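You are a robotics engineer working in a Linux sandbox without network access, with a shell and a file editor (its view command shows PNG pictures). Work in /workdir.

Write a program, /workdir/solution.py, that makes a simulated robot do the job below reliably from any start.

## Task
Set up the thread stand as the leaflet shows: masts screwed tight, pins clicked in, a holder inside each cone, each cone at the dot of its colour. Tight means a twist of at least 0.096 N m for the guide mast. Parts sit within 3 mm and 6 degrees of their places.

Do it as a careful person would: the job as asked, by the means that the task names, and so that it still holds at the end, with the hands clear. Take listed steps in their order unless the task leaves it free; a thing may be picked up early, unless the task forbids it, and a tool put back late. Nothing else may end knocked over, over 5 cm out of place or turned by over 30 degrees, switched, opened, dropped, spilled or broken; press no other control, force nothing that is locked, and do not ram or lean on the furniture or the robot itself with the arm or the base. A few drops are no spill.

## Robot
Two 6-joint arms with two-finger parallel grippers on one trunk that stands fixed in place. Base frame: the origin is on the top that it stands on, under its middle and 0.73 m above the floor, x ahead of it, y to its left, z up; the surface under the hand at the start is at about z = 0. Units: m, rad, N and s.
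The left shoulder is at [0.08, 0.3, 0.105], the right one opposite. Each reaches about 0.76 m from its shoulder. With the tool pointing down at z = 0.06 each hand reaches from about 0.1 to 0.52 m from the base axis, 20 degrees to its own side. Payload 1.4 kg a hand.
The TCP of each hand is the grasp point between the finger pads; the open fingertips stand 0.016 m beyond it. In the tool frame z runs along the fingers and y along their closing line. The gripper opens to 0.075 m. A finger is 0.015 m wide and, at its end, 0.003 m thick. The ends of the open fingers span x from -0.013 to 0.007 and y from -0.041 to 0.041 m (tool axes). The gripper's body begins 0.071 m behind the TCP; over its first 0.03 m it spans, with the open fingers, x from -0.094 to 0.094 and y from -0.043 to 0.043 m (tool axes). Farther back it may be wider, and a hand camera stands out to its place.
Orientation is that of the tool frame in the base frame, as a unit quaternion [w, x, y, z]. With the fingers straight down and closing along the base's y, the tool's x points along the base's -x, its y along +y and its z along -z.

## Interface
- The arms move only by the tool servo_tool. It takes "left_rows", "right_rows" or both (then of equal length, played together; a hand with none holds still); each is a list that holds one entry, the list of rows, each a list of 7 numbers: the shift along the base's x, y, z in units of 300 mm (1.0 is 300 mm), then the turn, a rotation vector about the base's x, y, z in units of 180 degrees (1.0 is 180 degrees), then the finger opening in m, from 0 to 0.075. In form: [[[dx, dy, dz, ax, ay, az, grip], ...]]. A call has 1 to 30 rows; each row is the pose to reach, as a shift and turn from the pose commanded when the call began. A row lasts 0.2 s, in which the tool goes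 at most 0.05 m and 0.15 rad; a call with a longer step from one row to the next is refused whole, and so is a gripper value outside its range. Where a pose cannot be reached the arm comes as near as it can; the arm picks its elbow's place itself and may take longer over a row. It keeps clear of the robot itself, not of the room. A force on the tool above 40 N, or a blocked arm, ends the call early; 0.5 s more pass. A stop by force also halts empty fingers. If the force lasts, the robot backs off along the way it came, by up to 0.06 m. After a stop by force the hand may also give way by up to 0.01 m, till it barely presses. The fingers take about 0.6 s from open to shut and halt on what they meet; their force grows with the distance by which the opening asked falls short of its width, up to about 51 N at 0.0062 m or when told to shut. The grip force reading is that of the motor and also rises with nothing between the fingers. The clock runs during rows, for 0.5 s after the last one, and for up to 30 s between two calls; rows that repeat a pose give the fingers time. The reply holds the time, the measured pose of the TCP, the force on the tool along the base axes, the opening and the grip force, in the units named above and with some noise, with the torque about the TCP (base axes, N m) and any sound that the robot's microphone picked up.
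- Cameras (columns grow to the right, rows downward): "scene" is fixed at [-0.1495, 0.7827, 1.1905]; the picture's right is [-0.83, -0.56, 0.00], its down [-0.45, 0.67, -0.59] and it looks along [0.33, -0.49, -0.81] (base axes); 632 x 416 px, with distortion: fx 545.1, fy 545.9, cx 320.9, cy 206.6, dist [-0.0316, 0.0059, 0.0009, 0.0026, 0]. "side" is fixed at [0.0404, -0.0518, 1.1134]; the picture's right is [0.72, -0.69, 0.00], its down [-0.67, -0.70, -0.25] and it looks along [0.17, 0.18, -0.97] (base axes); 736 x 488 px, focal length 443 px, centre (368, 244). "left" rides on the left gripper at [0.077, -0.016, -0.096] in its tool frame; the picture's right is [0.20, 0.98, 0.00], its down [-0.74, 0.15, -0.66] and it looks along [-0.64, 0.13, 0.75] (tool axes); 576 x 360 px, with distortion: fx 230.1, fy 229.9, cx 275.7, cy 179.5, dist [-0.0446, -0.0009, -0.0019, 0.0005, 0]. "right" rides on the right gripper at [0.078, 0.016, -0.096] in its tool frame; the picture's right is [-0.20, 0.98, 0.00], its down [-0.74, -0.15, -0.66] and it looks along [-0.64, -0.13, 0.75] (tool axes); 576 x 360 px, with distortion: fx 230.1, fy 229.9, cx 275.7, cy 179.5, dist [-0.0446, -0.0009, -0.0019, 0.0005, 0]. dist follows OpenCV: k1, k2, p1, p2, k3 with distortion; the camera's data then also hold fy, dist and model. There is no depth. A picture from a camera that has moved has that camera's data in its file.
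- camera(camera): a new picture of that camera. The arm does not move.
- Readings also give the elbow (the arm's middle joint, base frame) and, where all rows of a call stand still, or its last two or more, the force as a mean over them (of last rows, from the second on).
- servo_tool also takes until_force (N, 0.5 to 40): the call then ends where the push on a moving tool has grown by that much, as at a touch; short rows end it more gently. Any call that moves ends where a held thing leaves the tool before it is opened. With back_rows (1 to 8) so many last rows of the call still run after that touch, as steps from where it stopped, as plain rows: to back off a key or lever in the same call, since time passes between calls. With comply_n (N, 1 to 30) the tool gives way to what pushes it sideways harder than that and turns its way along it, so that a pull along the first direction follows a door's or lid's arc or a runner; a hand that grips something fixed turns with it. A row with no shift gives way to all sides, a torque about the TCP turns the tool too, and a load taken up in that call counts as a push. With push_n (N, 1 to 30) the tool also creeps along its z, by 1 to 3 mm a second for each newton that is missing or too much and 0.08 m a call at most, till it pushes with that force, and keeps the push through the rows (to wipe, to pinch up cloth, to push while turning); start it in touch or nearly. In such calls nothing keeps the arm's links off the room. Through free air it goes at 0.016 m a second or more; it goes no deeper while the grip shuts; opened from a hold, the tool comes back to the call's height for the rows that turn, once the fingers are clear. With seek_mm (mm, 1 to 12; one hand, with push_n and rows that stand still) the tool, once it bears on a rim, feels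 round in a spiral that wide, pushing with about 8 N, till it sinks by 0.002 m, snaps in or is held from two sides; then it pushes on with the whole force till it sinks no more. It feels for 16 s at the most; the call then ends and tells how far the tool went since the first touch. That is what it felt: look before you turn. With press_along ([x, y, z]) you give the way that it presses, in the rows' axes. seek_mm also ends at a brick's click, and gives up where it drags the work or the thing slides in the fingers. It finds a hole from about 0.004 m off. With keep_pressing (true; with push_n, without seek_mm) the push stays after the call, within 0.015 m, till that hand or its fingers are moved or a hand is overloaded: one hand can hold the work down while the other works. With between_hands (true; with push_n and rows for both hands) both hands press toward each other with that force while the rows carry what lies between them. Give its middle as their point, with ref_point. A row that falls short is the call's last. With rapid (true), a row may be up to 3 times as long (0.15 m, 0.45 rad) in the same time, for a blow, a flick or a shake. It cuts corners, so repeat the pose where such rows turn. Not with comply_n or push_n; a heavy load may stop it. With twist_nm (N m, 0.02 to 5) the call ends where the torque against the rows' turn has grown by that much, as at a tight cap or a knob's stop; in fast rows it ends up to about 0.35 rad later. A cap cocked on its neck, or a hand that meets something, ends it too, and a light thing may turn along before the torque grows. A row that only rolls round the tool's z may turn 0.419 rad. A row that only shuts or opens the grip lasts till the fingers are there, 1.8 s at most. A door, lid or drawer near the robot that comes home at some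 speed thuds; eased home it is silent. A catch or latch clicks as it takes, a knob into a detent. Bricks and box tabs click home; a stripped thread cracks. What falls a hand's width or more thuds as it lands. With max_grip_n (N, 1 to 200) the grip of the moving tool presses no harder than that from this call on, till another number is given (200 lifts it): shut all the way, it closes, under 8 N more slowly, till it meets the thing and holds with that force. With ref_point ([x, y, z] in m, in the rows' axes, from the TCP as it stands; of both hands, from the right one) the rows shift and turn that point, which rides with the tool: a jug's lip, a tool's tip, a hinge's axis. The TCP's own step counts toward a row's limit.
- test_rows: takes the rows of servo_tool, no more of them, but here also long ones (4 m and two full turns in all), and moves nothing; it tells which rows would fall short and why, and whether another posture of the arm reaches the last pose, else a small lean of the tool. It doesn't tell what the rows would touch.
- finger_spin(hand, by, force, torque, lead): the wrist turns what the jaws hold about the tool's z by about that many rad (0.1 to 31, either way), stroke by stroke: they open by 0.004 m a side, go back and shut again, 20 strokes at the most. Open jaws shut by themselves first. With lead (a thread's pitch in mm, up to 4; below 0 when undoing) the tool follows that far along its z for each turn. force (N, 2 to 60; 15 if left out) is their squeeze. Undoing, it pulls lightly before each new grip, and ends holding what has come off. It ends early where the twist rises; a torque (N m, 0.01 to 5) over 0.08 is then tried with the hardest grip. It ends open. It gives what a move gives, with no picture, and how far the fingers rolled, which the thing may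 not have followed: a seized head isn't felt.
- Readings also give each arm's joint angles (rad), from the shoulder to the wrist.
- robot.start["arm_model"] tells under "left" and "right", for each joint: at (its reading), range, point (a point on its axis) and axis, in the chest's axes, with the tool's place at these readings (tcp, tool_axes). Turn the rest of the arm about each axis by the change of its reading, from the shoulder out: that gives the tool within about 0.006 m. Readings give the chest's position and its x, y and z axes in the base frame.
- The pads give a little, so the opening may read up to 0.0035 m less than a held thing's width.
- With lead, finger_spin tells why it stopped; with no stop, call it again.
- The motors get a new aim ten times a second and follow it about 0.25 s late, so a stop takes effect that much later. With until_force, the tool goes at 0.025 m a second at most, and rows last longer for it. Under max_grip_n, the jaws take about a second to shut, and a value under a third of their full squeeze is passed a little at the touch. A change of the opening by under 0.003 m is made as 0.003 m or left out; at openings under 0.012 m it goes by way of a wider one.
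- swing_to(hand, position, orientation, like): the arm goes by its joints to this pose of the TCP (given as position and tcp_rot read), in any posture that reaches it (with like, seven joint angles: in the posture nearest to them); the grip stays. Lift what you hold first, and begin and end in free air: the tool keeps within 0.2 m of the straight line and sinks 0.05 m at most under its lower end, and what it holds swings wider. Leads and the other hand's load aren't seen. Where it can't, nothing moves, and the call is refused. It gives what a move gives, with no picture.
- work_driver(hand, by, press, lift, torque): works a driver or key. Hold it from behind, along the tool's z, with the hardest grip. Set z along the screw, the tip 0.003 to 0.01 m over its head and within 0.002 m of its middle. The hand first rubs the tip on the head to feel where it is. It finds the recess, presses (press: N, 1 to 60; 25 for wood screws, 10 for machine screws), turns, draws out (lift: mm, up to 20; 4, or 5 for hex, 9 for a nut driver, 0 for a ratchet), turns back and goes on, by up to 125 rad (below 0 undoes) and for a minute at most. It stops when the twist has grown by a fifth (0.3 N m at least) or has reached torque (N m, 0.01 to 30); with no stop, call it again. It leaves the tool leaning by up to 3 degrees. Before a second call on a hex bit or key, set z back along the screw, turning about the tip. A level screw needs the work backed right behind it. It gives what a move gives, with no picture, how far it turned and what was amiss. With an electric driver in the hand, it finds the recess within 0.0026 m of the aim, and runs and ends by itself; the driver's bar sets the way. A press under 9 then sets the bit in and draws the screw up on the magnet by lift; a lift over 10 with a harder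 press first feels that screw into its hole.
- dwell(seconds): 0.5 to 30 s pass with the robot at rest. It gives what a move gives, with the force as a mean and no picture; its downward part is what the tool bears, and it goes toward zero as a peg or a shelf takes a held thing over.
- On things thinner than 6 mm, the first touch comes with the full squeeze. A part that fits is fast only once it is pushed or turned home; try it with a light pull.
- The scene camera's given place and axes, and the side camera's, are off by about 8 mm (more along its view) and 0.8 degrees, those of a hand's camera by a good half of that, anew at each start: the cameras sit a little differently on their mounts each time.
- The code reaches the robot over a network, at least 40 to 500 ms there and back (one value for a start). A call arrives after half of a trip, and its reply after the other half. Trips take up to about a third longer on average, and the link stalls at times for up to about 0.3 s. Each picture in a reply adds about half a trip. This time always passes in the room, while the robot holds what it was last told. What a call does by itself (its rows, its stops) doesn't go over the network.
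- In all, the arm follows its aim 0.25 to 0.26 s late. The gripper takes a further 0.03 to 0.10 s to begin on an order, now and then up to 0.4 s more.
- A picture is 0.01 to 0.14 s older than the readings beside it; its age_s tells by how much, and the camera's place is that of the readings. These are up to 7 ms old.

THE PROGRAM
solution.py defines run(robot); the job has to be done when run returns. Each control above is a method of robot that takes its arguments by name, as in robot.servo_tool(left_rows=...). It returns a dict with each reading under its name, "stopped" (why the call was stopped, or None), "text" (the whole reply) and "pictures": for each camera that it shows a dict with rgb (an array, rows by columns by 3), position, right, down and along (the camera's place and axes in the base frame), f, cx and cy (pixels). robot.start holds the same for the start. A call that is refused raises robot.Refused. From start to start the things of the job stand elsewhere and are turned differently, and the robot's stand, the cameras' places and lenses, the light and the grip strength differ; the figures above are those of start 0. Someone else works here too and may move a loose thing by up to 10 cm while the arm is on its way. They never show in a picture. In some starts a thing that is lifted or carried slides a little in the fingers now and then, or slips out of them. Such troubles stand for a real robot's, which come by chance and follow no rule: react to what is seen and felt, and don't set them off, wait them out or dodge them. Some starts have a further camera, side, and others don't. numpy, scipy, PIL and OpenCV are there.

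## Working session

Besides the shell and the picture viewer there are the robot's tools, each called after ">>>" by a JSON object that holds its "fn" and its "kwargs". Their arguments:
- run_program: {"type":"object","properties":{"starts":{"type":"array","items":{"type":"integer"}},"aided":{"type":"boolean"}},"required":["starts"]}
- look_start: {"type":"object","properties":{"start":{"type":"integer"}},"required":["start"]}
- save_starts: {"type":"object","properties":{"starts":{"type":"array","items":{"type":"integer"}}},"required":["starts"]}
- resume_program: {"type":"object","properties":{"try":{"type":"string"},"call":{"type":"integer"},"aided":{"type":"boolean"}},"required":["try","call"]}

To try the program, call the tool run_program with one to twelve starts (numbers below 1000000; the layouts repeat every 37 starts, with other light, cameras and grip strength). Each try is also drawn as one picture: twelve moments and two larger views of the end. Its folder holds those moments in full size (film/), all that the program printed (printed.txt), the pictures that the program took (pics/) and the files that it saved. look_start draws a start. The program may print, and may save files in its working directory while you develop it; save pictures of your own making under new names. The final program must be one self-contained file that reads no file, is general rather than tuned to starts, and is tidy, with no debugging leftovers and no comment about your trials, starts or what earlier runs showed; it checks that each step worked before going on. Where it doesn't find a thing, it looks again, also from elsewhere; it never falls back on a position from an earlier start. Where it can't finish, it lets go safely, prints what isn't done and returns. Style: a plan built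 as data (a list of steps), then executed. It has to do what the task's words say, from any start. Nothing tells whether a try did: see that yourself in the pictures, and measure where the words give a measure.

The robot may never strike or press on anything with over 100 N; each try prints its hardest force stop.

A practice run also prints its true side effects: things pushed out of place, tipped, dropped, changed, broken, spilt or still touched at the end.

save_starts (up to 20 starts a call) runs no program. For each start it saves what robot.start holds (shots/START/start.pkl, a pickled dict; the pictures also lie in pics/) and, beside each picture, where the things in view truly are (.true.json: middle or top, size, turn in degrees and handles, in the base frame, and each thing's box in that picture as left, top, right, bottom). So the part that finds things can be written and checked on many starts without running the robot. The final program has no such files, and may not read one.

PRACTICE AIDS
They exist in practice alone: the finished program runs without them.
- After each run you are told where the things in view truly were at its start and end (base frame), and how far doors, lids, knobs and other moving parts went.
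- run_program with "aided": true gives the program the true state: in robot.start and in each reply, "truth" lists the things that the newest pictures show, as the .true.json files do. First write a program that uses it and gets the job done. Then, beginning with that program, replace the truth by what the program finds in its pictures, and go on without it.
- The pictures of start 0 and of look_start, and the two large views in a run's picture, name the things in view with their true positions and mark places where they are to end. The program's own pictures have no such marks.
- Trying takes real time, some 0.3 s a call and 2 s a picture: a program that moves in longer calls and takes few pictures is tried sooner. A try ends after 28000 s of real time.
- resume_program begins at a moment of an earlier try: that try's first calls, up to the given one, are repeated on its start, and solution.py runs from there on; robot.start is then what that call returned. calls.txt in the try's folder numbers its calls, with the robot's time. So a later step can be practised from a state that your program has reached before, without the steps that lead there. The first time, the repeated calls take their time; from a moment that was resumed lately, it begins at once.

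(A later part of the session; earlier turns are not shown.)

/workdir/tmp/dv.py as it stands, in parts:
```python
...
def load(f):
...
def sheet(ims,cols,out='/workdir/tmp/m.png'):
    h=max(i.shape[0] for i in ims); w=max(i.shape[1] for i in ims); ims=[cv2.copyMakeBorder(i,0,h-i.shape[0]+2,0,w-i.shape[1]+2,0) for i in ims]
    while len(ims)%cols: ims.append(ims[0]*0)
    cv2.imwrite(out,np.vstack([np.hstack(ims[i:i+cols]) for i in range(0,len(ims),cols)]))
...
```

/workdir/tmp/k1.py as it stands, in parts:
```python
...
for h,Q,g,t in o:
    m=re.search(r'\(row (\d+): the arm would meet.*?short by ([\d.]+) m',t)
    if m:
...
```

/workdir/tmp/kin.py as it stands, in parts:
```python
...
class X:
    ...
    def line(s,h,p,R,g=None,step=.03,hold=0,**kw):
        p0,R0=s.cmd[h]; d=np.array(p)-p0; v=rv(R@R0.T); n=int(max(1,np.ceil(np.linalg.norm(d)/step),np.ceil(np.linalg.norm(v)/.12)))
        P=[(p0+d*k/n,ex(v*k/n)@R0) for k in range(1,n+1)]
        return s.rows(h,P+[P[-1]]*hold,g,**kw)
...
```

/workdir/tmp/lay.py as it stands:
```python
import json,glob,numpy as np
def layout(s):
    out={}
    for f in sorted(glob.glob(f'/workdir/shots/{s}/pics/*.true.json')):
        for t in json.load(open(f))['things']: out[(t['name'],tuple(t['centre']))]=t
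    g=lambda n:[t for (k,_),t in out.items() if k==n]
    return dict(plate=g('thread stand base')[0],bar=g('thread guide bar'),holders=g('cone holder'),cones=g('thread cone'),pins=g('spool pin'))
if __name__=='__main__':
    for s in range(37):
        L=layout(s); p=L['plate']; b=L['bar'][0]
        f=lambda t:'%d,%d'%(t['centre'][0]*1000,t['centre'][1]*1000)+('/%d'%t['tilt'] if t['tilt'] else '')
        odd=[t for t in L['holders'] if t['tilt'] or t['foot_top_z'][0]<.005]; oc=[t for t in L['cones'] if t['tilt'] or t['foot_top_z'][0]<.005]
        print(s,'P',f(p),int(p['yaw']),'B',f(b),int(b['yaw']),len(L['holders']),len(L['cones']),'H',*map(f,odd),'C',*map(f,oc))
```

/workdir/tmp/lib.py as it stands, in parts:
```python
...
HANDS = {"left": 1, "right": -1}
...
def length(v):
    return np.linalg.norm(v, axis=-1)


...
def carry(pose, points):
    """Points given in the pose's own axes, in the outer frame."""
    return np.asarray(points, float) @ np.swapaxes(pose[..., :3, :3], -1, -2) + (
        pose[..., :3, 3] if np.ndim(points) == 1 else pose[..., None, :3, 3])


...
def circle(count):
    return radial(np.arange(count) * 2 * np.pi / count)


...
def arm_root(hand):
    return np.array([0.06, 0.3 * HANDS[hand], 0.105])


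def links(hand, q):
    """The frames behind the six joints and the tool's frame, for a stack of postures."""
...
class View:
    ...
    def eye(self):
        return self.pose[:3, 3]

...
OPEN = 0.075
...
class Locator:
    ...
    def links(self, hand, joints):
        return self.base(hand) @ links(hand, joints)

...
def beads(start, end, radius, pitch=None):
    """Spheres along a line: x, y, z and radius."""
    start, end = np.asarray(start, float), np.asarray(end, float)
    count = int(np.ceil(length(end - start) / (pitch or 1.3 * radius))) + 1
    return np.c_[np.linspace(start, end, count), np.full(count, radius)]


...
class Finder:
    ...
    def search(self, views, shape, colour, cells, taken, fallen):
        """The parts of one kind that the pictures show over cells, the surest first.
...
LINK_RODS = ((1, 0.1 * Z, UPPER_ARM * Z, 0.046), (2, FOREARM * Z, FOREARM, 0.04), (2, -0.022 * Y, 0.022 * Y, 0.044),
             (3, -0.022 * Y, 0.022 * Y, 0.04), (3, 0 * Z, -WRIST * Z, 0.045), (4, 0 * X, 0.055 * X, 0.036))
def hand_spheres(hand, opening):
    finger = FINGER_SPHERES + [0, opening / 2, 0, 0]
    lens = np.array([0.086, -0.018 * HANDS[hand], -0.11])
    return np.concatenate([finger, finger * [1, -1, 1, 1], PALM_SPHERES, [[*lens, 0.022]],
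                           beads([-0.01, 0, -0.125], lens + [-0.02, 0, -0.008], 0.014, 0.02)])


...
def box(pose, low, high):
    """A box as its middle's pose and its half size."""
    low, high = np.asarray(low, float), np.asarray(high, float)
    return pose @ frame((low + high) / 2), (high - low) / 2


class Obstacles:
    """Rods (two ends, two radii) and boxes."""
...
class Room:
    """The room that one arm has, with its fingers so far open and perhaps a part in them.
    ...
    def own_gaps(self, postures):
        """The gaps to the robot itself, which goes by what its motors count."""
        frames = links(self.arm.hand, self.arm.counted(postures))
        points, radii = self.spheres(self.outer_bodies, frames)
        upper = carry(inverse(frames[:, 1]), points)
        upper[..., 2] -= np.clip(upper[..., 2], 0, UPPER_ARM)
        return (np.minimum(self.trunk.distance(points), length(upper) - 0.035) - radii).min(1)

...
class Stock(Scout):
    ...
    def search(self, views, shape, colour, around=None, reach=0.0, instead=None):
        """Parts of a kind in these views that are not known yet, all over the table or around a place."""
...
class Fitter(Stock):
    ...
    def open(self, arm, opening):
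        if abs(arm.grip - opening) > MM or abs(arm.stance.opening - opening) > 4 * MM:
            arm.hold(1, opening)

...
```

```bash
cd /workdir; cat src/h_grasp.py src/g_arm.py
```

```text
# ---------------------------------------------------------------- choosing grasps

PAD = np.array([-2.5, 0, 4]) * MM
LIFT = 0.014


class Handling:
    """How a kind of part is held.

    Its grips are the tool's poses in the part's frame: the pads' middle at a level and an offset
    along x, drawn back by shallow, and the tool leant from the part's axis about its closing line.
    The part may be spun about its axis in any of them. capture: from how far off it finds its seat.
    play: how far it commonly lies off in the fingers: across and along itself, and pivoted between the pads.
    """

    def __init__(self, levels, leans, opening, squeeze, capture, play, retreat, shallows=(0,), offsets=(0,), spins=24):
        level, lean, shallow, offset = (lattice(levels, leans, shallows, offsets) * [MM, np.pi / 180, MM, MM]).T
        self.grips = grip_pose(level, lean, offset) @ frame(-np.outer(shallow, Z))
        self.costs = 60 * shallow + 3 * abs(offset) + 8 * abs(level - level[0]) + (lean < -0.1) * (1.2 if len(offsets) == 1 and capture < 1.5 else 0.1)
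        self.spins = turn(2, np.arange(spins) * 2 * np.pi / spins)
        self.opening, self.squeeze, self.capture, self.retreat = opening * MM, squeeze, capture * MM, np.array(retreat) * MM
        self.play = np.array([play[0], 0.4, play[1], play[2], 12]) * MM

    def way_out(self, grips):
        """The hand's move out of each grip: its retreat, or straight back if it comes from the part's side."""
        return frame(np.where(grips[..., 2, 2:3] > -0.5, -Z * max(length(self.retreat), 0.038), self.retreat))


def grip_pose(level, lean, offset=0.0):
    return frame(np.multiply.outer(level, Z) + np.multiply.outer(offset, X)) @ turn(1, np.pi - lean) @ frame(-PAD)


def leans(*upright):
    """Leans for a standing part, and those for a lying one."""
    return [*upright, *(way * lean for lean in (66, 78, 92, 106, 120, 134) for way in (1, -1))]


HANDLING = {
    MAST: Handling([90, 72], leans(0, 10, 18, 26, 34, 42, 50, 58), 38, 200, 1.15, (1.2, 0.3, 20), [-28, 0, -12], (0, 7, 11)),
    PIN: Handling([50], leans(0, 8, 16, 24, 32, 40, 47, 54, 60), 30, 200, 1.1, (1.2, 0.3, 20), [0, 0, -38], (0, 10, 14)),
    HOLDER: Handling([17, 20], leans(0, 10, 20, 30, 38, 45, 58, -10, -20, -30, -55), 44, 200, 2.0, (1.0, 1.0, 25), [0, 0, -32], (0, 4, 7)),
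    CONE: Handling([60, 48], leans(0, 10, 18, 26, 34, 42, 50, 58, -15, -30, -42, -54), 60, 35, 3.0, (1.0, 1.0, 20), [0, 0, -48], (0, 8)),
    BAR: Handling([4], range(-40, 41, 8), 40, 200, 1.0, (0.7, 1.2, 25), [0, 0, -28], (5,), (0, 34, -34, 66, -66), 2),
}


def fits_round(hand, shape, grips, opening):
    """Whether the open hand is clear of the part itself in each grip."""
    spheres = hand_spheres(hand, opening)
    gaps = Obstacles(shape.rods(), [box(frame(Z), -X, X)]).distance(carry(grips, spheres[:, :3])) - spheres[:, 3]
    return gaps.min(1) > 2 * MM


@dataclass
class Leg:
    """One arm takes a part with this grip and lets it go at the first of these places that will do, or else anywhere."""
    arm: Arm
    grip: np.ndarray
    places: list


class Planner:
    """Finds the grasps, and the places to hand over or turn a part, that bring it to its seat."""

    def __init__(self, world, finder):
        self.world, self.finder, self.locator, self.chance = world, finder, world.locator, finder.chance

    def room(self, arm, part):
        return Room(arm, self.world.obstacles(arm.hand, (part,), parked=True), HANDLING[part.shape].opening)

    def costs(self, room, shape, place, grips, tries=99, care=1.0):
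        """What it costs to take or leave a part at a place, by grip and spin; infinite if it can't be done.

        tries: how many spins of each grip are looked into. care scales the margins.
        Postures in which something has gone wrong cost more.
        """
        arm, handling = room.arm, HANDLING[shape]
        tools = place.now(self.locator) @ handling.spins @ grips[:, None]
        postures = arm.solve(np.stack([tools, tools @ handling.way_out(grips[:, None]), moved(tools, Z * (place.mouth + LIFT))], 2))
        lowest = carry(tools, [[0.086, 0, -0.11], [-0.08, 0, -0.07]])[..., 2].min(2)
        reach = np.where(lowest > 0.018, joint_room(postures).min(2), -1)
        reach[reach > 0] = arm.room(postures[reach > 0]).min(1)
        tilt = np.arccos(np.clip(-tools[..., 2, 2], -1, 1))
        costs = np.where(reach > 0.045 * care, 0.015 / np.maximum(reach, 0.01) + 0.4 * tilt ** 2, np.inf)
        for mishap in arm.mishaps:
            costs += 0.6 * np.exp(-(length((np.nan_to_num(postures) - mishap) * JOINT_SWEEP).min(2) / 0.05) ** 2)
        costs[costs.argsort(1).argsort(1) >= tries] = np.inf
        open_ones = np.isfinite(costs)
        gaps = room.clearance(postures[open_ones].reshape(-1, 6)).reshape(-1, 3).min(1)
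        costs[open_ones] += np.where(gaps > 3 * MM * care, 0.002 / np.maximum(gaps - 2 * MM, MM), np.inf)
        return costs

    def free_spots(self, part, count, size):
        """Some spots with size of free room on the mat or the table, most of them within reach of both arms."""
        locator = self.locator
        cells = carry(locator.mat, lattice(np.arange(-0.3, 0.16, 0.015), span(0.48, 0.015), [-MAT_TOP]))
        away = np.array([length((cells - arm_root(hand))[:, :2]) for hand in HANDS])
        ground = cells[:, None] + np.r_[[0 * Z], circle(6) / 2, circle(14)] * (size + 0.012)
        floors = locator.floor(ground)
        gaps = self.world.obstacles(None, (part,), parked=True).distance(ground + Z * (floors[..., None] + 8 * MM))
        free = (np.ptp(floors, axis=1) == 0) & (floors[:, 0] < PLATE_TOP) & (gaps.min(1) > 9 * MM)
        odds = free * (away.min(0) > 0.17) * (away.min(0) < 0.42) * (1e-9 + (1 + 12 * part.upright * (away.max(0) < 0.47)))
        if not part.upright:
            odds *= np.exp(-length(cells - part.middle) / 0.25)
        return cells[self.chance.choice(len(cells), min(count, np.count_nonzero(odds)), False, (odds + 1e-30) / (odds + 1e-30).sum())]

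    def free_seats(self, shape):
        """The holes or studs in which a rod may wait."""
        return [seat for seat in SEATS[shape] if shape in RODS and all(part.seat is not seat for part in self.world.parts)]

    def standing(self, part, count):
        return [Place(pose) for pose in self.finder.rested(part.shape, self.free_spots(part, count, part.shape.radius(0)), np.eye(4))]

    def tipped(self, shape, place):
        """Places on the rim of its foot from which a part drops into a standing one."""
        attitudes = turn(2, np.arange(6) * np.pi / 3) @ turn(1, 0.5 * np.arctan2(shape.radius(0), shape.height / 2))
        return [Place(pose) for pose in self.finder.rested(shape, place.pose[:3, 3], attitudes)]

    def lying(self, part, count, lift):
        """Places for a part on its side, let go from lift higher up to leave room for the fingertips."""
        spots = self.free_spots(part, count, part.shape.height / 2)
        return [Place(moved(pose, Z * lift)) for heading in np.arange(8) * np.pi / 4 for pose in self.finder.laid(part.shape, spots, heading)]

    def stopovers(self, part, goal):
        """Yield more and more places where the part may wait on its way, each with the pose in which it comes to rest."""
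        yield [(seat, seat) for seat in self.free_seats(part.shape) if seat is not goal]
        if part.shape in (HOLDER, CONE):
            standing = self.standing(part, 24)
            yield [(place, place) for place in standing]
            if not part.upright:
                yield [(tipped, place) for place in standing[:8] for tipped in self.tipped(part.shape, place)]
        if not part.upright and part.shape is not BAR:
            yield [(Place(moved(place.pose, Z * 3 * MM * (part.shape in RODS))), place) for place in self.lying(part, 6, 0)]

    def resting_places(self, part):
        """Yield lists of places off the plate where a part can be let go, the better kinds first."""
        if part.shape is BAR:
            yield [part.origin]
            return
        standing = self.standing(part, 12)
        if part.shape not in RODS:
            yield standing
            yield [tipped for place in standing[:5] for tipped in self.tipped(part.shape, place)]
        yield self.lying(part, 5, 3 * MM)
        yield self.lying(part, 10, 8 * MM)
        yield standing

    def place_for(self, arm, wanted):
        """Where the part that a hand holds can be set down: at the first wanted place that will do, or else on free ground.

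        Gives the place, and the part's pose in the hand spun to suit it.
        """
        part, room = arm.held, self.room(arm, arm.held)
        for places in itertools.chain([[place] for place in wanted], self.resting_places(part)):
            costs = np.array([self.costs(room, part.shape, place, inverse(arm.in_hand)[None], care=0.4)[0] for place in places])
            if np.isfinite(costs).any():
                place, spin = np.unravel_index(costs.argmin(), costs.shape)
                return places[place], arm.in_hand @ inverse(HANDLING[part.shape].spins[spin])
        raise Trouble(f"the {part.shape.name} cannot be set down as it is held")

    def fetching(self, part):
        """A leg that only gets a part out of a tight spot, gripped anywhere, at any lean and even askew."""
        shape, handling, arms = part.shape, HANDLING[part.shape], list(self.world.arms.values())
        level, offset, lean, shallow = self.chance.uniform([0.3, -1, -2.6, 0], [0.75, 1, 2.6, 1], (500, 4)).T
        skew, shallow = self.chance.normal(0, 0.6, 500), shallow * np.clip(18 * MM - 0.7 * shape.radius(0), 7 * MM, 14 * MM)
        grips = grip_pose(level * shape.height, lean, 0.13 * offset * (shape is BAR))
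        grips = grips @ frame(PAD) @ turn(2, skew) @ frame(-PAD - np.outer(shallow, Z))
        usable = fits_round(arms[0].hand, shape, grips, handling.opening)
        grips, extra = grips[usable], (2 * skew ** 2 + 60 * shallow + abs(level - 0.55) + abs(offset) * (shape is BAR))[usable]
        costs = np.array([self.costs(self.room(arm, part), shape, Place(part.pose, part.mouth), grips, 6, 0.7) for arm in arms])
        if np.isinf(costs.min()):
            raise Trouble(f"no grasp reaches the {shape.name}")
        arm, grip, spin = np.unravel_index((costs + extra[:, None]).argmin(), costs.shape)
        return Leg(arms[arm], handling.spins[spin] @ grips[grip], [])

    def first_leg(self, part, goal):
        """The first leg of the cheapest way to the goal."""
        shape, handling, arms = part.shape, HANDLING[part.shape], list(self.world.arms.values())
        rooms = [self.room(arm, part) for arm in arms]
        usable = fits_round(arms[0].hand, shape, handling.grips, handling.opening)
        grips, extra = handling.grips[usable], handling.costs[usable]

        @functools.cache
        def table(place, tries=2):
            return np.array([self.costs(room, shape, place, grips, tries) for room in rooms])

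        first = table(Place(part.pose, part.mouth), 99)
        if np.isinf(first.min()):
            return self.fetching(part)
        places, leaving, taking = [goal], [table(goal, 99).min(2)], [np.inf + extra + np.zeros((2, 1))]
        for more in itertools.chain([[]], self.stopovers(part, goal)):
            places += [place for place, _ in more]
            leaving += [table(place).min(2) + 0.5 * place.on_plate for place, _ in more]
            taking += [table(settled).min(2) for _, settled in more]
            legs = (np.array(taking) + np.array(leaving)[:, None] + extra).min((2, 3)) + 1
            onward = dijkstra(np.where(np.isinf(legs), 0, legs), indices=0)
            totals = first.min(2) + extra + np.array(leaving) + 1 + onward[:, None, None]
            if totals.min() < 2.8 + 1.8 * (len(places) > 1) + 1.2 * (not part.upright):
                break
        if np.isinf(totals.min()):
            return self.fetching(part)
        place, arm, grip = np.unravel_index(totals.argmin(), totals.shape)
        return Leg(arms[arm], handling.spins[first[arm, grip].argmin()] @ grips[grip], [places[place]])

    def screwing(self, mast):
        """The arm and its tool poses, in the mast's frame, for the longest stroke that tightens the mast."""
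        angles, offers = np.arange(0, -4 * np.pi, -np.pi / 18), []
        retreat = frame(HANDLING[MAST].retreat)
        for arm in self.world.arms.values():
            room = self.room(arm, mast)
            for level, lean in lattice([0.091, 0.1], np.radians([0, 6, 12, 20, 28])):
                grips = turn(2, angles) @ grip_pose(level, lean)
                postures = arm.solve(mast.seat.now(self.locator) @ np.stack([grips[:36], grips[:36] @ retreat]))
                good = arm.room(np.nan_to_num(postures)) > 0.05
                good[good] = room.clearance(postures[good]) > 6 * MM
                good, entry = np.tile(good, 2)
                smooth = np.tile(abs(postures[0] - np.roll(postures[0], 1, 0)).max(1) < 0.4, 2)
                for first in np.flatnonzero(good[:36]):
                    count = 1 + np.argmin(np.r_[(good & smooth)[first + 1:first + 19], False])
                    doors = np.flatnonzero(entry[first:first + count])
                    if count > 4 and len(doors):
                        offers.append((count * (1 - 1.2 * lean), arm, grips[first:first + count], doors[0]))
        if not offers:
            raise Trouble("no hand can turn the mast")
        return max(offers, key=lambda offer: offer[0])[1:]


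# ---------------------------------------------------------------- moving an arm

FRICTION_LAG = np.array([5, 12, 14, 12, 10, 11]) * 1e-3
STIFFNESS = np.array([80, 80, 80, 10, 10, 5])
ROW_SHIFT, ROW_TURN = 0.045, 0.14


def blend(start, end, parts):
    """Poses at these parts of the straight way from start to end."""
    return nudge(start, twist(start, end) * np.asarray(parts)[:, None])


class Arm:
    """One arm, moved in terms of where its hand truly is."""

    def __init__(self, robot, hand, eyes):
        self.robot, self.hand, self.eyes, self.locator = robot, hand, eyes, eyes.locator
        self.stance = Stance(posture(hand, read_pose(robot.start, hand)), np.zeros(6))
        self.aim, self.aim_known = self.stance.q, False
        self.lags, self.lags_seen = np.tile(FRICTION_LAG, (2, 1)), np.zeros((2, 6))
        self.grip, self.bias, self.load_at = OPEN, np.zeros(6), 0 * Z
        self.rest, self.held, self.in_hand = self.stance.q, None, None
        self.way_out, self.clear_level, self.width, self.heard_click = None, None, OPEN, False
        self.mishaps = []
        self.read(robot.start)

    @property
    def joints(self):
        return self.locator.true_joints(self.hand, self.stance)

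    @property
    def tool(self):
        return self.tool_at(self.joints)

    def tool_at(self, joints):
        return self.locator.base(self.hand) @ forward(self.hand, joints)

    def solve(self, tools):
        return posture(self.hand, inverse(self.locator.base(self.hand)) @ tools)

    def counted(self, joints):
        """What the motors count in these postures."""
        return joints - self.locator.joint_error(self.hand, Stance(joints, np.zeros(6), self.stance.load))

    def room(self, joints):
        """How far postures are from the limits, both truly and as the motors count."""
        return np.minimum(joint_room(joints), joint_room(self.counted(joints)))

    def lag(self, heading):
        """By how much each joint trails its aim when it goes that way."""
        return heading * np.where(heading > 0, *self.lags)

    def learn_lag(self, travelled):
        """Note how far the joints that have just moved freely were left behind."""
        behind = (self.aim - self.bias - self.stance.q) * np.sign(travelled)
        telling = (np.outer([1, -1], travelled) > 0.012) & (abs(behind - FRICTION_LAG) < 0.018)
        self.lags_seen += telling
        self.lags += telling * (behind - self.lags) / np.minimum(self.lags_seen + 2, 10)

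    def take(self, part, in_hand):
        """Note what the hand holds, and its pose in the tool's frame."""
        self.held, self.in_hand, self.width = part, in_hand, self.stance.opening
        self.stance.load, self.load_at = (part.shape.mass, carry(in_hand, part.shape.middle)) if part else (0.0, 0 * Z)

    def has_hold(self):
        return self.stance.opening > self.held.shape.frusta[:, 2].min() * 0.8

    def check_hold(self):
        """Bring the pose of what is held up to date. A tapered part that slides lets the fingers close further."""
        part = self.held
        if not part:
            return
        if "left the tool" in self.reply["text"]:
            self.hold(4)
        if self.has_hold() and part.shape in (HOLDER, CONE):
            slide = part.shape.level_of(self.stance.opening) - part.shape.level_of(self.width)
            if slide > 2 * MM:
                self.take(part, self.in_hand @ frame(-slide * Z))
        part.pose = self.tool @ self.in_hand
        if not self.has_hold():
            raise Trouble(f"the {part.shape.name} has slipped out of the fingers")

    def read(self, reply):
        self.reply = reply
        self.heard_click |= any("heard" in line and ("snap" in line or "click" in line) for line in reply["text"].splitlines())
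        self.stance.opening = reply[self.hand + "_grip_width"]
        self.note(read_pose(reply, self.hand))
        return reply

    def note(self, pose):
        """Take in the tool's pose as the motors count it."""
        q = posture(self.hand, pose)
        pull = (self.aim - self.bias if self.aim_known else 2 * q - self.stance.q) - q
        self.stance.q, self.stance.heading = q, np.where(abs(pull) > 0.003, np.sign(pull), self.stance.heading)
        if not self.aim_known:
            self.aim = q + self.bias + self.lag(self.stance.heading)

    def send(self, aims, grip=None, **options):
        """Command these joint angles as rows, as many calls as it takes."""
        self.grip = self.grip if grip is None else float(np.clip(grip, 0, OPEN))
        poses, stride = [forward(self.hand, self.aim)], 3 if options.get("rapid") else 1
        for pose in forward(self.hand, aims):
            step = twist(poses[-1], pose)
            count = int(max(length(step[:3]) / ROW_SHIFT, length(step[3:]) / ROW_TURN) / stride) + 1
            poses.extend(blend(poses[-1], pose, np.arange(1, count + 1) / count))
        for first in range(0, len(poses) - 1, 30):
            part = np.array(poses[first + 1:first + 31])
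            rows = np.c_[twist(poses[first], part) / ([0.3] * 3 + [np.pi] * 3), np.full(len(part), self.grip)]
            try:
                reply = self.robot.servo_tool(**{self.hand + "_rows": [rows.tolist()]}, **options)
            except self.robot.Refused as refusal:
                raise Trouble(f"the {self.hand} arm refused a move: {refusal}") from None
            self.aim = posture(self.hand, part[-1])
            short = bool(reply["stopped"]) or "out of reach" in reply["text"]
            if short or {"push_n", "comply_n"} & set(options):
                self.aim_known = False
            self.read(reply)
            if short:
                break
        return self.reply

    def hold(self, rows, grip=None, **options):
        return self.send(np.tile(self.aim, (rows, 1)), grip, **options)

    def anchor(self):
        """Command the present pose outright, so that it is known what later rows start from."""
        if self.aim_known:
            return
        pose = forward(self.hand, self.aim)
        *xyz, w = Rotation.from_matrix(pose[:3, :3]).as_quat().tolist()
        try:
            reply = self.robot.swing_to(hand=self.hand, position=pose[:3, 3].tolist(), orientation=[w, *xyz],
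                                        like=list(self.reply[self.hand + "_joint angles"]))
        except self.robot.Refused:
            return
        self.aim_known = not reply["stopped"]
        self.read(reply)

    def strain(self, joints, force, point):
        """How far the soft joints have to be led for a point of the hand to exert a force."""
        frames = self.locator.links(self.hand, joints)
        levers = joint_twists(frames, carry(frames[..., 6, :, :], point))[..., :3, :]
        return (np.asarray(force, float)[..., None] * levers).sum(-2) / STIFFNESS

    def follow(self, path, rest=0, free=False, force=0 * Z, point=0 * Z, **options):
        """Go through true postures, a row each, while point pushes with force.

        Each joint is led by the lag that friction gives it and by what the load bends it.
        rest: rows of standing still at the end. free: nothing is touched on the way.
        """
        if not joint_room(np.asarray(path)).min() > -0.6:
            raise Trouble(f"the {self.hand} hand cannot reach that far")
        here, heading = self.joints, self.stance.heading
        lead, aims = np.clip(self.aim - self.bias - self.stance.q, -1.8 * FRICTION_LAG, 1.8 * FRICTION_LAG), []
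        for joints in path:
            going = abs(joints - here) > 0.0015
            way = np.where(going, np.sign(joints - here), heading)
            lead = np.where(going, self.lag(way), lead)
            here, heading = np.where(going, joints, here), way
            stance = Stance(joints - self.locator.joint_error(self.hand, self.stance), heading, self.stance.load)
            aims.append(joints - self.locator.joint_error(self.hand, stance) + lead)
        bias = self.strain(path, Z * 9.81 * self.stance.load, self.load_at) + self.strain(path, force, point)
        aims = np.clip(aims + bias, LOWEST, HIGHEST)
        start, self.bias = self.stance.q, bias[-1]
        reply = self.send(np.r_[aims, np.tile(aims[-1], (rest, 1))], **options)
        if free and self.aim_known:
            self.learn_lag(self.stance.q - start)
        return reply

    def glide(self, goal, pace=0.012, **options):
        """Take the hand straight to a pose, by pace metres a row."""
        step = twist(self.tool, goal)
        count = int(max(length(step[:3]) / pace, length(step[3:]) / 0.08)) + 1
        path = self.solve(blend(self.tool, goal, np.arange(1, count + 1) / count))
        if joint_room(path).min() < -0.1:
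            raise Trouble(f"the {self.hand} hand cannot reach that far")
        return self.follow(path, **options)

    def miss(self, goal, point):
        """By how much a point of the hand is off its goal; a tilt counts as 3 cm a radian."""
        shift = (carry(self.tool, point) - carry(goal, point)) * [1, 1, 0.6]
        return np.hypot(length(shift), 0.03 * length(twist(self.tool, goal)[3:]))

    def settle(self, goal, tolerance, point=np.zeros(3), tries=6):
        """Nudge the joints until a point of the hand is within tolerance of its place at goal, unless it is held up far off."""
        for _ in range(tries):
            if not tolerance < self.miss(goal, point) < 0.012:
                break
            frames = self.locator.links(self.hand, self.joints)
            levers = joint_twists(frames, carry(frames[6], point)) * np.c_[[1, 1, 0.6, 0.03, 0.03, 0.03]]
            wanted = levers @ (self.solve(goal) - self.joints)
            options = []
            for chosen in itertools.product((0, 1), repeat=6):
                step = np.linalg.lstsq(np.r_[levers * chosen, 0.01 * np.eye(6)], np.r_[wanted, np.zeros(6)], rcond=None)[0]
                jerk = length(levers.T) * chosen * np.where(step * self.stance.heading > 0, 0.002, 0.003)
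                if any(chosen):
                    options.append((length(levers @ step - wanted) ** 2 + jerk @ jerk, step.tolist()))
            step = np.array(min(options)[1])
            behind = (self.aim - self.bias - self.stance.q) * np.sign(step)
            lead = np.where(behind > 0.6 * abs(self.lag(np.sign(step))), behind * np.sign(step), self.lag(np.sign(step)))
            self.send([np.where(abs(step) > 1e-4, self.stance.q + self.bias + step + lead, self.aim)] * 2)
        return self.miss(goal, point)
```

```bash
cd /workdir/tmp; cat dv.py; cat k5.py | head -50; cat > a_.py <<'E'
from dv import *
import re,collections
out,T0=pickle.load(open('../runs/037_start12/probe.pkl','rb'))
c=collections.Counter()
for h,kind,Q,g,t in out:
    m=re.search(r"\(row (\d+): the arm would meet",t)
    c[(h,kind,int(m.group(1)) if m else re.sub(r'[\d.]+','#',t)[:70])]+=1
for k in sorted(c,key=str): print(k,c[k])
print(out[0][4]);print(out[5][4]);print(out[9][4])
E
python a_.py
```

```text
import sys,pickle,glob,time; sys.path.insert(0,'/workdir/tmp')
from lib import *
np.set_printoptions(precision=1,suppress=True,linewidth=200)
def load(f):
    d=pickle.load(open(f,'rb')); R=d['pose'][:3,:3]
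    v=View(dict(rgb=d['raw'],f=d['focal'][0],fy=d['focal'][1],cx=d['centre'][0],cy=d['centre'][1],dist=d['dist'],position=d['pose'][:3,3],right=R[:,0],down=R[:,1],along=R[:,2]))
    if d['white'] is not None: v.white=d['white']
    for k in d:
        if k not in('raw','focal','centre','dist','pose','white'): setattr(v,k,d[k])
    if 'depth' in d: v.depth=d['depth'].astype(np.float32)
    else:
        for hull in hand_hulls(v.opening): v.hide_hull(carry(v.tool,hull),4)
    return v
def views(run): return [load(f) for f in sorted(glob.glob(f'/workdir/runs/{run}*/v*.pkl'))]
def crop(v,centre,w,h,sc,pts=(),gamma=.8,cols=((0,255,0),(0,0,255),(255,128,0),(0,255,255))):
    c=v.project(np.array(centre)) if len(centre)==3 else np.array(centre,float); o=c-[w/2,h/2]
    M=np.array([[sc,0,-o[0]*sc],[0,sc,-o[1]*sc]],float); im=cv2.warpAffine(np.ascontiguousarray((255*(v.raw[...,::-1]/255)**gamma).astype(np.uint8)),M,(int(w*sc),int(h*sc)),flags=cv2.INTER_CUBIC)
    for P,col in zip(pts,itertools.cycle(cols)):
        if len(P):
            for u in (v.project(np.array(P))-o)*sc: cv2.circle(im,(int(round(u[0]*8)),int(round(u[1]*8))),8,col,-1,cv2.LINE_AA,3)
    return im
def sheet(ims,cols,out='/workdir/tmp/m.png'):
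    h=max(i.shape[0] for i in ims); w=max(i.shape[1] for i in ims); ims=[cv2.copyMakeBorder(i,0,h-i.shape[0]+2,0,w-i.shape[1]+2,0) for i in ims]
    while len(ims)%cols: ims.append(ims[0]*0)
    cv2.imwrite(out,np.vstack([np.hstack(ims[i:i+cols]) for i in range(0,len(ims),cols)]))
def rings(T,rz,n=24): return carry(T,np.concatenate([circle(n)*r+Z*z for r,z in rz]))
import lay,re
def truth(run,V=None):
    """true things in the run's world frame: name, centre, tilt, yaw"""
    V=V or views(run); s=int(re.search(r'start(\d+)',glob.glob(f'/workdir/runs/{run}*')[0])[1]); L=lay.layout(s%37); v=V[-1]; b=L['bar'][0]; p=L['plate']
    M=level_pose(*b['centre'][:2],np.radians(b['yaw']+90),.009)@frame([-.06,0,0])
    k=carry(inverse(v.mat),v.plate[:3,3])-carry(inverse(M),np.array(p['centre'])); mat=v.mat@frame(np.r_[np.round(k[:2]/.05)*.05,0]); T=mat@inverse(M)
    out=[(n[:-1],carry(T,np.array(t['centre'])),t['tilt']) for n in('holders','cones') for t in L[n]]
    out+=[('mast',carry(mat,np.array([.125,y,.075])),0) for y in(-.07,.07)]+[('pin',carry(mat,np.array([.09,-.225-.045*k,.034])),0) for k in range(5)]+[('bar',carry(mat,np.array([.06,0,.012])),0)]
    return out,mat
from k4 import *
from scipy.optimize import minimize
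def prep(L,G_):
    P=[];U=[]
    for h,q,g in L:
        F,G=groups(h,q,G_ or g); m=np.array([1,-HANDS[h],1]); P.append(np.concatenate([p for k,(p,r) in G.items() if k!='L2'])*m); U.append(F[1:3,:3,3]*m)
    return np.array(P),np.array(U),np.concatenate([r for k,(p,r) in G.items() if k!='L2'])
def segb(p,a,b):
    t=np.clip(dot(p-a,b-a)/dot(b-a,b-a),0,1); return length(p-a-t[...,None]*(b-a))
r=arm_root('right')
def dist(x,P,U,R):
    cy=lambda p,rr,h,m:np.hypot(np.maximum(length(p[...,:2])-rr,0),np.maximum(p[...,2]-h,0))-m
    a,b=U[:,None,0],U[:,None,1]
    D=[cy(P,x[0],x[1],0),cy(P,x[2],x[3],0),segb(P,Z*.1,np.array([-.162,0,.555]))-x[4],length(np.maximum(abs(P-r*[1,1,0])-x[5:8],0)),cy(P-r*[1,1,0],x[8],x[9],0),segb(P,a,b)-x[10]]
    return np.stack([(d-R).min(1) for d in D],1)
for G_ in (.075,None):
    A=prep(C[::1],G_); Bb=prep([(h,b,g) for h,a,b,g,s in B],G_)
    def loss(x):
        x=x/1000; return (np.log1p(np.exp(-dist(x,*A).min(1)/.002)).sum()+3*np.log1p(np.exp(dist(x,*Bb).min(1)/.002)).sum())
    o=minimize(loss,[48,50,30,115,20,45,110,45,55,130,40],method='L-BFGS-B',options=dict(maxiter=25,eps=.3)); x=o.x/1000
    a,b=dist(x,*A),dist(x,*Bb); print(G_,o.x,o.fun,'clear',np.percentile(a.min(1),[0,1,5,10])*1000,'blocked',np.percentile(b.min(1),[50,75,90,97,100])*1000,np.bincount(b.argmin(1)))
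('left', 'other', 'every row is in reach') 52
('left', 'other', 'left hand would fall short: row #, #, #, #, #, #, #, #, #, #, #, #, #,') 9
('left', 'other', 10) 2
('left', 'other', 13) 1
('left', 'other', 17) 1
('left', 'other', 18) 3
('left', 'other', 19) 1
('left', 'other', 21) 14
('left', 'other', 22) 4
('left', 'other', 23) 3
('left', 'other', 24) 6
('left', 'other', 25) 3
('left', 'other', 26) 5
('left', 'other', 27) 7
('left', 'other', 28) 7
('left', 'other', 29) 5
('left', 'other', 30) 3
('left', 'other', 7) 2
('left', 'other', 8) 4
('left', 'pole', 'every row is in reach') 8
('left', 'pole', 'left hand would fall short: row #, #, #, #, #, #, #, #, #, #, #, #, #,') 3
('left', 'pole', 15) 1
('left', 'pole', 19) 2
('left', 'pole', 21) 3
('left', 'pole', 22) 7
('left', 'pole', 23) 4
('left', 'pole', 24) 6
('left', 'pole', 25) 4
('left', 'pole', 26) 7
('left', 'pole', 27) 3
('left', 'pole', 28) 3
('left', 'pole', 29) 2
('left', 'pole', 30) 3
('left', 'pole', 8) 2
('right', 'foot', 'every row is in reach') 161
('right', 'foot', 'right hand would fall short: row #, #, #, #, #, #, #, # (row #: joint ') 1
('right', 'foot', 'right hand would fall short: row #, #, #, #, #, #, #, #, #, #, #, #, #') 1
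('right', 'foot', 15) 5
('right', 'foot', 16) 5
('right', 'foot', 17) 16
('right', 'foot', 18) 20
('right', 'foot', 19) 21
('right', 'foot', 20) 22
('right', 'foot', 21) 21
('right', 'foot', 22) 58
('right', 'foot', 23) 72
('right', 'foot', 24) 52
('right', 'foot', 25) 41
('right', 'foot', 26) 46
('right', 'foot', 27) 58
('right', 'foot', 28) 39
('right', 'foot', 29) 42
('right', 'foot', 30) 26
('right', 'foot', 9) 1
('right', 'pole', 'every row is in reach') 17
('right', 'pole', 'right hand would fall short: row #, #, #, #, #, #, #, #, #, #, #, # (r') 1
('right', 'pole', 'right hand would fall short: row #, #, #, #, #, #, #, #, #, #, #, #, #') 16
('right', 'pole', 17) 1
('right', 'pole', 18) 1
('right', 'pole', 19) 1
('right', 'pole', 20) 1
('right', 'pole', 21) 2
('right', 'pole', 22) 8
('right', 'pole', 23) 12
('right', 'pole', 24) 6
('right', 'pole', 25) 3
('right', 'pole', 26) 9
('right', 'pole', 27) 14
('right', 'pole', 28) 16
('right', 'pole', 29) 8
('right', 'pole', 30) 7
('right', 'pole', 8) 2
every row is in reach
right hand would fall short: row 26, 27, 28, 29, 30 (row 26: the arm would meet the robot's body; short by 0.004 m and 0.0 rad; no clear posture reaches the last pose from here; it does with the tool turned by [-0.244, 0.07, 0.07] rad about the base axes)
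every row is in reach
```

```bash
cd /workdir/tmp; cat k4.py | head -30; grep -n "FINGER\b" ../src/*.py | head; sed -n '/^FINGER = /,/^def hand_hulls/p' ../src/*.py | head -20; sed -n '/^def hand_hulls/,/^$/p' ../src/*.py; cat > k6.py <<'E'
from dv import *
import re,collections
out,T0=pickle.load(open('../runs/037_start12/probe.pkl','rb'))
D=[]  # hand, kind, grip, last clear posture, first blocked (or None)
oth=collections.Counter()
for h,kind,Q,g,t in out:
    m=re.search(r"\(row (\d+): the arm would meet the robot's body",t)
    if m:
        k=int(m.group(1))-1
        if k>=10: D.append((h,kind,g,Q[k-1],Q[k],Q))
    elif 'every row' in t: D.append((h,kind,g,Q[-1],None,Q))
    else:
        m=re.search(r"\(row (\d+): ([^;]*)",t)
        if m and "body" in m.group(2) and int(m.group(1))>10: k=int(m.group(1))-1; D.append((h,kind,g,Q[k-1],Q[k],Q))
        oth[(h,kind,m.group(2) if m else t[-100:])]+=1
if __name__=='__main__':
    for k in oth: print(k,oth[k])
    import types
    class A:
        def __init__(s,h): s.hand=h
        def counted(s,q): return q
    far=Obstacles([[5,5,5,5,5,6,.01,.01]],[box(np.eye(4),[-2,-2,-1],[2,2,-.5])])
    R={h:Room(A(h),far,OPEN) for h in HANDS}
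    for kind in('foot','pole','other'):
      for g in(.02,.044,.075):
        a=[1000*R[d[0]].own_gaps(d[4][None])[0] if d[4] is not None else -13 for d in D if d[1]==kind and d[2]==g]
        print(kind,g,len(a),np.percentile(a,[5,25,50,75,90,95,100]))
E
python k6.py
```

```text
from k1 import *
import collections
def cyl(p,r,h): return np.hypot(np.maximum(length(p[:,:2])-r,0),np.maximum(p[:,2]-h,0))
def feats2(h,q,g):
    F,G=groups(h,q,g); r=arm_root(h); f={}
    for k,(p,rr) in G.items():
        for n,d in (('foot',cyl(p,.048,.05)-rr),('neck',cyl(p,.035,.115)-rr),('boom',seg(p,Z*.1,np.array([-.162,0,.555]))-rr-.02),('root',seg(p,r*[1,1,0],r)-rr-.04),('plate',length(np.maximum(abs(p-r*[1,1,0])-[.038,.102,.02],0))-rr),('upper',seg(p,F[1,:3,3],F[2,:3,3])-rr-.03)):
            if n=='upper' and k=='L2': continue
            i=d.argmin(); f[n,k]=d[i]
    return f
if __name__=='__main__':
  for G_ in (None,.075):
    keys=list(feats2(*C[0])); A=np.array([list(feats2(h,q,G_ or g).values()) for h,q,g in C]); Bm=np.array([list(feats2(h,b,G_ or g).values()) for h,a,b,g,s in B])
    th=np.minimum(np.percentile(A,1.,0),.06); ex=(Bm-th).min(1); print('G',G_,'blocked excess',np.percentile(ex,[10,25,50,75,90,100])*1000,'clear refused',((A-th).min(1)<0).mean())
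    print({k:round(t*1000) for k,t in zip(keys,th) if t<.06})
    for i in np.argsort(-ex)[:14]:
        h,a,b,g,s=B[i]; F=links(h,b); print(h[0],forward(h,b)[:3,3]*1000,b*57.3,g,s,*['%s %s %.0f'%(*keys[k],Bm[i,k]*1000) for k in np.argsort(Bm[i])[:3]])
../src/d_model.py:15:FINGER = np.array([[16, 5, -7, 3], [0, 5, -25, 7], [-20, 5, -42, 13], [-40, 5, -68, 25], [-50, 5, -95, 32],
../src/d_model.py:88:    for side, pair in itertools.product((1, -1), zip(FINGER, FINGER[1:])):
../src/f_plan.py:6:        front, back, thick = (np.interp(-z, -FINGER[:, 0], column) for column in FINGER.T[1:])
FINGER = np.array([[16, 5, -7, 3], [0, 5, -25, 7], [-20, 5, -42, 13], [-40, 5, -68, 25], [-50, 5, -95, 32],
                   [-66, 5, -95, 32]]) * MM
# The outline of a fingertip as the hand's camera sees it, from the pad's back to the outer side.
FINGERTIP = np.array([[-15.2, 0.1, 4], [-5.2, 0.1, 14.7], [4.4, 0.3, 15.1], [5.6, 2.5, 15.2], [5.7, 5.2, 0]]) * MM


@dataclass
class Marks:
    """Points on the lines of a body, with the lines' direction and the way across them."""
    points: np.ndarray
    along: np.ndarray
    across: np.ndarray

    def __add__(self, other):
        return Marks(np.r_[self.points, other.points], np.r_[self.along, other.along],
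                     np.r_[self.across, other.across])

    def where(self, keep):
        return Marks(self.points[keep], self.along[keep], self.across[keep])

def hand_hulls(opening):
    """Convex pieces that make up what the hand's own camera sees of the hand."""
    pieces = [box_corners([-0.095, -0.062, -0.088], [0.014, 0.062, -0.054])]
    for side, pair in itertools.product((1, -1), zip(FINGER, FINGER[1:])):
        pieces.append(np.concatenate([box_corners([back, opening / 2, z], [front, opening / 2 + thick, z])
                                      for z, front, back, thick in pair]) * [1, side, 1])
    return pieces

('right', 'foot', 'joint 6 at its end (1 is at the shoulder)') 1
('right', 'foot', 'joint 4 at its end (1 is at the shoulder)') 1
('right', 'pole', 'joint 6 at its end (1 is at the shoulder)') 11
('right', 'pole', 'joint 4, 6 at its end (1 is at the shoulder)') 2
('right', 'pole', 'joint 4 at its end (1 is at the shoulder)') 3
('right', 'pole', "the arm can't take that pose from this posture") 1
('left', 'other', 'joint 4 at its end (1 is at the shoulder)') 6
('left', 'other', 'the arm would meet the other arm') 13
('left', 'other', 'joint 4, 6 at its end (1 is at the shoulder)') 2
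('left', 'other', 'joint 6 at its end (1 is at the shoulder)') 1
('left', 'pole', 'joint 6 at its end (1 is at the shoulder)') 3
foot 0.02 242 [-13.  -12.   -3.5  -0.1   3.1   6.    9.7]
foot 0.044 235 [-13.  -10.5  -3.5  -1.5   3.1   5.9   9.5]
foot 0.075 228 [-13.  -10.5  -3.5  -0.8   3.    6.   10.5]
pole 0.02 55 [-13.   -9.   -6.   -1.5   0.    1.5  10.5]
pole 0.044 46 [-13.  -11.5  -7.5  -2.7   0.9   2.6   6.3]
pole 0.075 58 [-13.   -9.   -5.7  -1.7   0.    0.2   7.5]
other 0.02 42 [-13.  -13.  -13.   -3.1   1.4   1.5   6. ]
other 0.044 38 [-13.  -13.   -5.7  -1.5   1.5   2.2   7.5]
other 0.075 29 [-13.  -13.   -6.4  -1.5   1.5   1.5   4.5]
```

```bash
cd /workdir/tmp; cat > k7.py <<'E'
from k6 import *
from scipy.optimize import minimize
S={h:hand_spheres(h,OPEN) for h in HANDS}
AB=[(link, beads(start, end, radius)) for link, start, end, radius in LINK_RODS][4:]
def pts(h,q):
    F=links(h,q); b=AB+[(6,S[h])]
    return np.concatenate([carry(F[...,l,:,:],s[:,:3]) for l,s in b],-2)
RAD=np.concatenate([s[:,3] for _,s in AB]+[S['right'][:,3]])
DD=[d for d in D if d[1]!='pole']
foot=arm_root('right')*[1,1,0]
Pc=np.array([pts(d[0],d[3]) for d in DD])-foot
Pb=np.array([pts(d[0],d[4]) for d in DD if d[4] is not None])-foot
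if __name__=='__main__':
    print(len(RAD),Pc.shape,Pb.shape)
    def dist(x,P):
        x=x/1000
        b=length(np.maximum(np.maximum(P-[x[0],x[1],x[2]],[-x[3],-x[4],-1]-P),0))-x[9]
        c=np.hypot(np.maximum(length(P[...,:2]-[x[7],x[8]])-x[5],0),np.maximum(P[...,2]-x[6],0))-x[10]
        return np.stack([(b-RAD).min(1),(c-RAD).min(1)],1)
    def loss(x):
        return np.logaddexp(0,-dist(x,Pc).min(1)/.0015).sum()+np.logaddexp(0,dist(x,Pb).min(1)/.0015).sum()
    for x0 in ([42,103,56,42,103,61,115,0,0,0,0],[36,100,20,36,100,45,115,0,0,10,10]):
        o=minimize(loss,x0,method='L-BFGS-B',options=dict(maxiter=40,eps=.2)); print(o.x,o.fun)
        a,b=dist(o.x,Pc),dist(o.x,Pb); print('clear',np.percentile(a.min(1),[0,1,5,10,25])*1000,'blocked',np.percentile(b.min(1),[25,50,75,90,97,100])*1000,np.bincount(b.argmin(1)))
    # occupancy picture: free space swept by clear postures
    P=np.concatenate([pts(d[0],d[5][9:][: (np.flatnonzero((d[5]==d[3]).all(1))[0]-8)][-2:]) for d in DD])-foot
    ims=[]
    for z in (10,25,40,55,70,85,100,120):
        im=np.zeros((480,400,3),np.uint8)
        dz=P[...,2]-z/1000; k=abs(dz)<RAD
        r=np.sqrt(np.maximum(RAD**2-dz**2,0))
        for p,rr in zip(P[k],r[k]): cv2.circle(im,(int(100+p[0]*1500),int(240-p[1]*1500)),int(rr*1500),(200,200,200),-1)
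        for gx in range(-60,160,20): cv2.line(im,(int(100+gx*1.5),0),(int(100+gx*1.5),480),(0,0,255) if gx==0 else (80,80,0),1)
        for gy in range(-160,160,20): cv2.line(im,(0,int(240-gy*1.5)),(400,int(240-gy*1.5)),(0,0,255) if gy==0 else (80,80,0),1)
        cv2.putText(im,str(z),(5,20),0,.7,(0,255,0),2); ims.append(im)
    sheet(ims,4)
E
time python k7.py
```

```text
89 (814, 89, 3) (601, 89, 3)
[ 47.7 118.   46.3  44.1 118.4  74.  157.1  14.7   2.4  -5.2 -19.7] 1427.27015244489
clear [-10.8  -6.6  -3.4  -2.3  -2.2] blocked [-2.3  0.7  3.7  3.7  4.9 11.5] [299 302]
[ 51.1 118.4  48.7  48.7 117.1  33.8 150.9   8.2  -3.4  -5.6  11.7] 2015.0318437890717
clear [-13.5 -10.4  -5.7  -4.8  -1.7] blocked [-0.8  0.8  3.4  7.2 11.9 18.5] [332 269]
real	0m18.213s
user	0m22.363s
sys	0m1.320s
```

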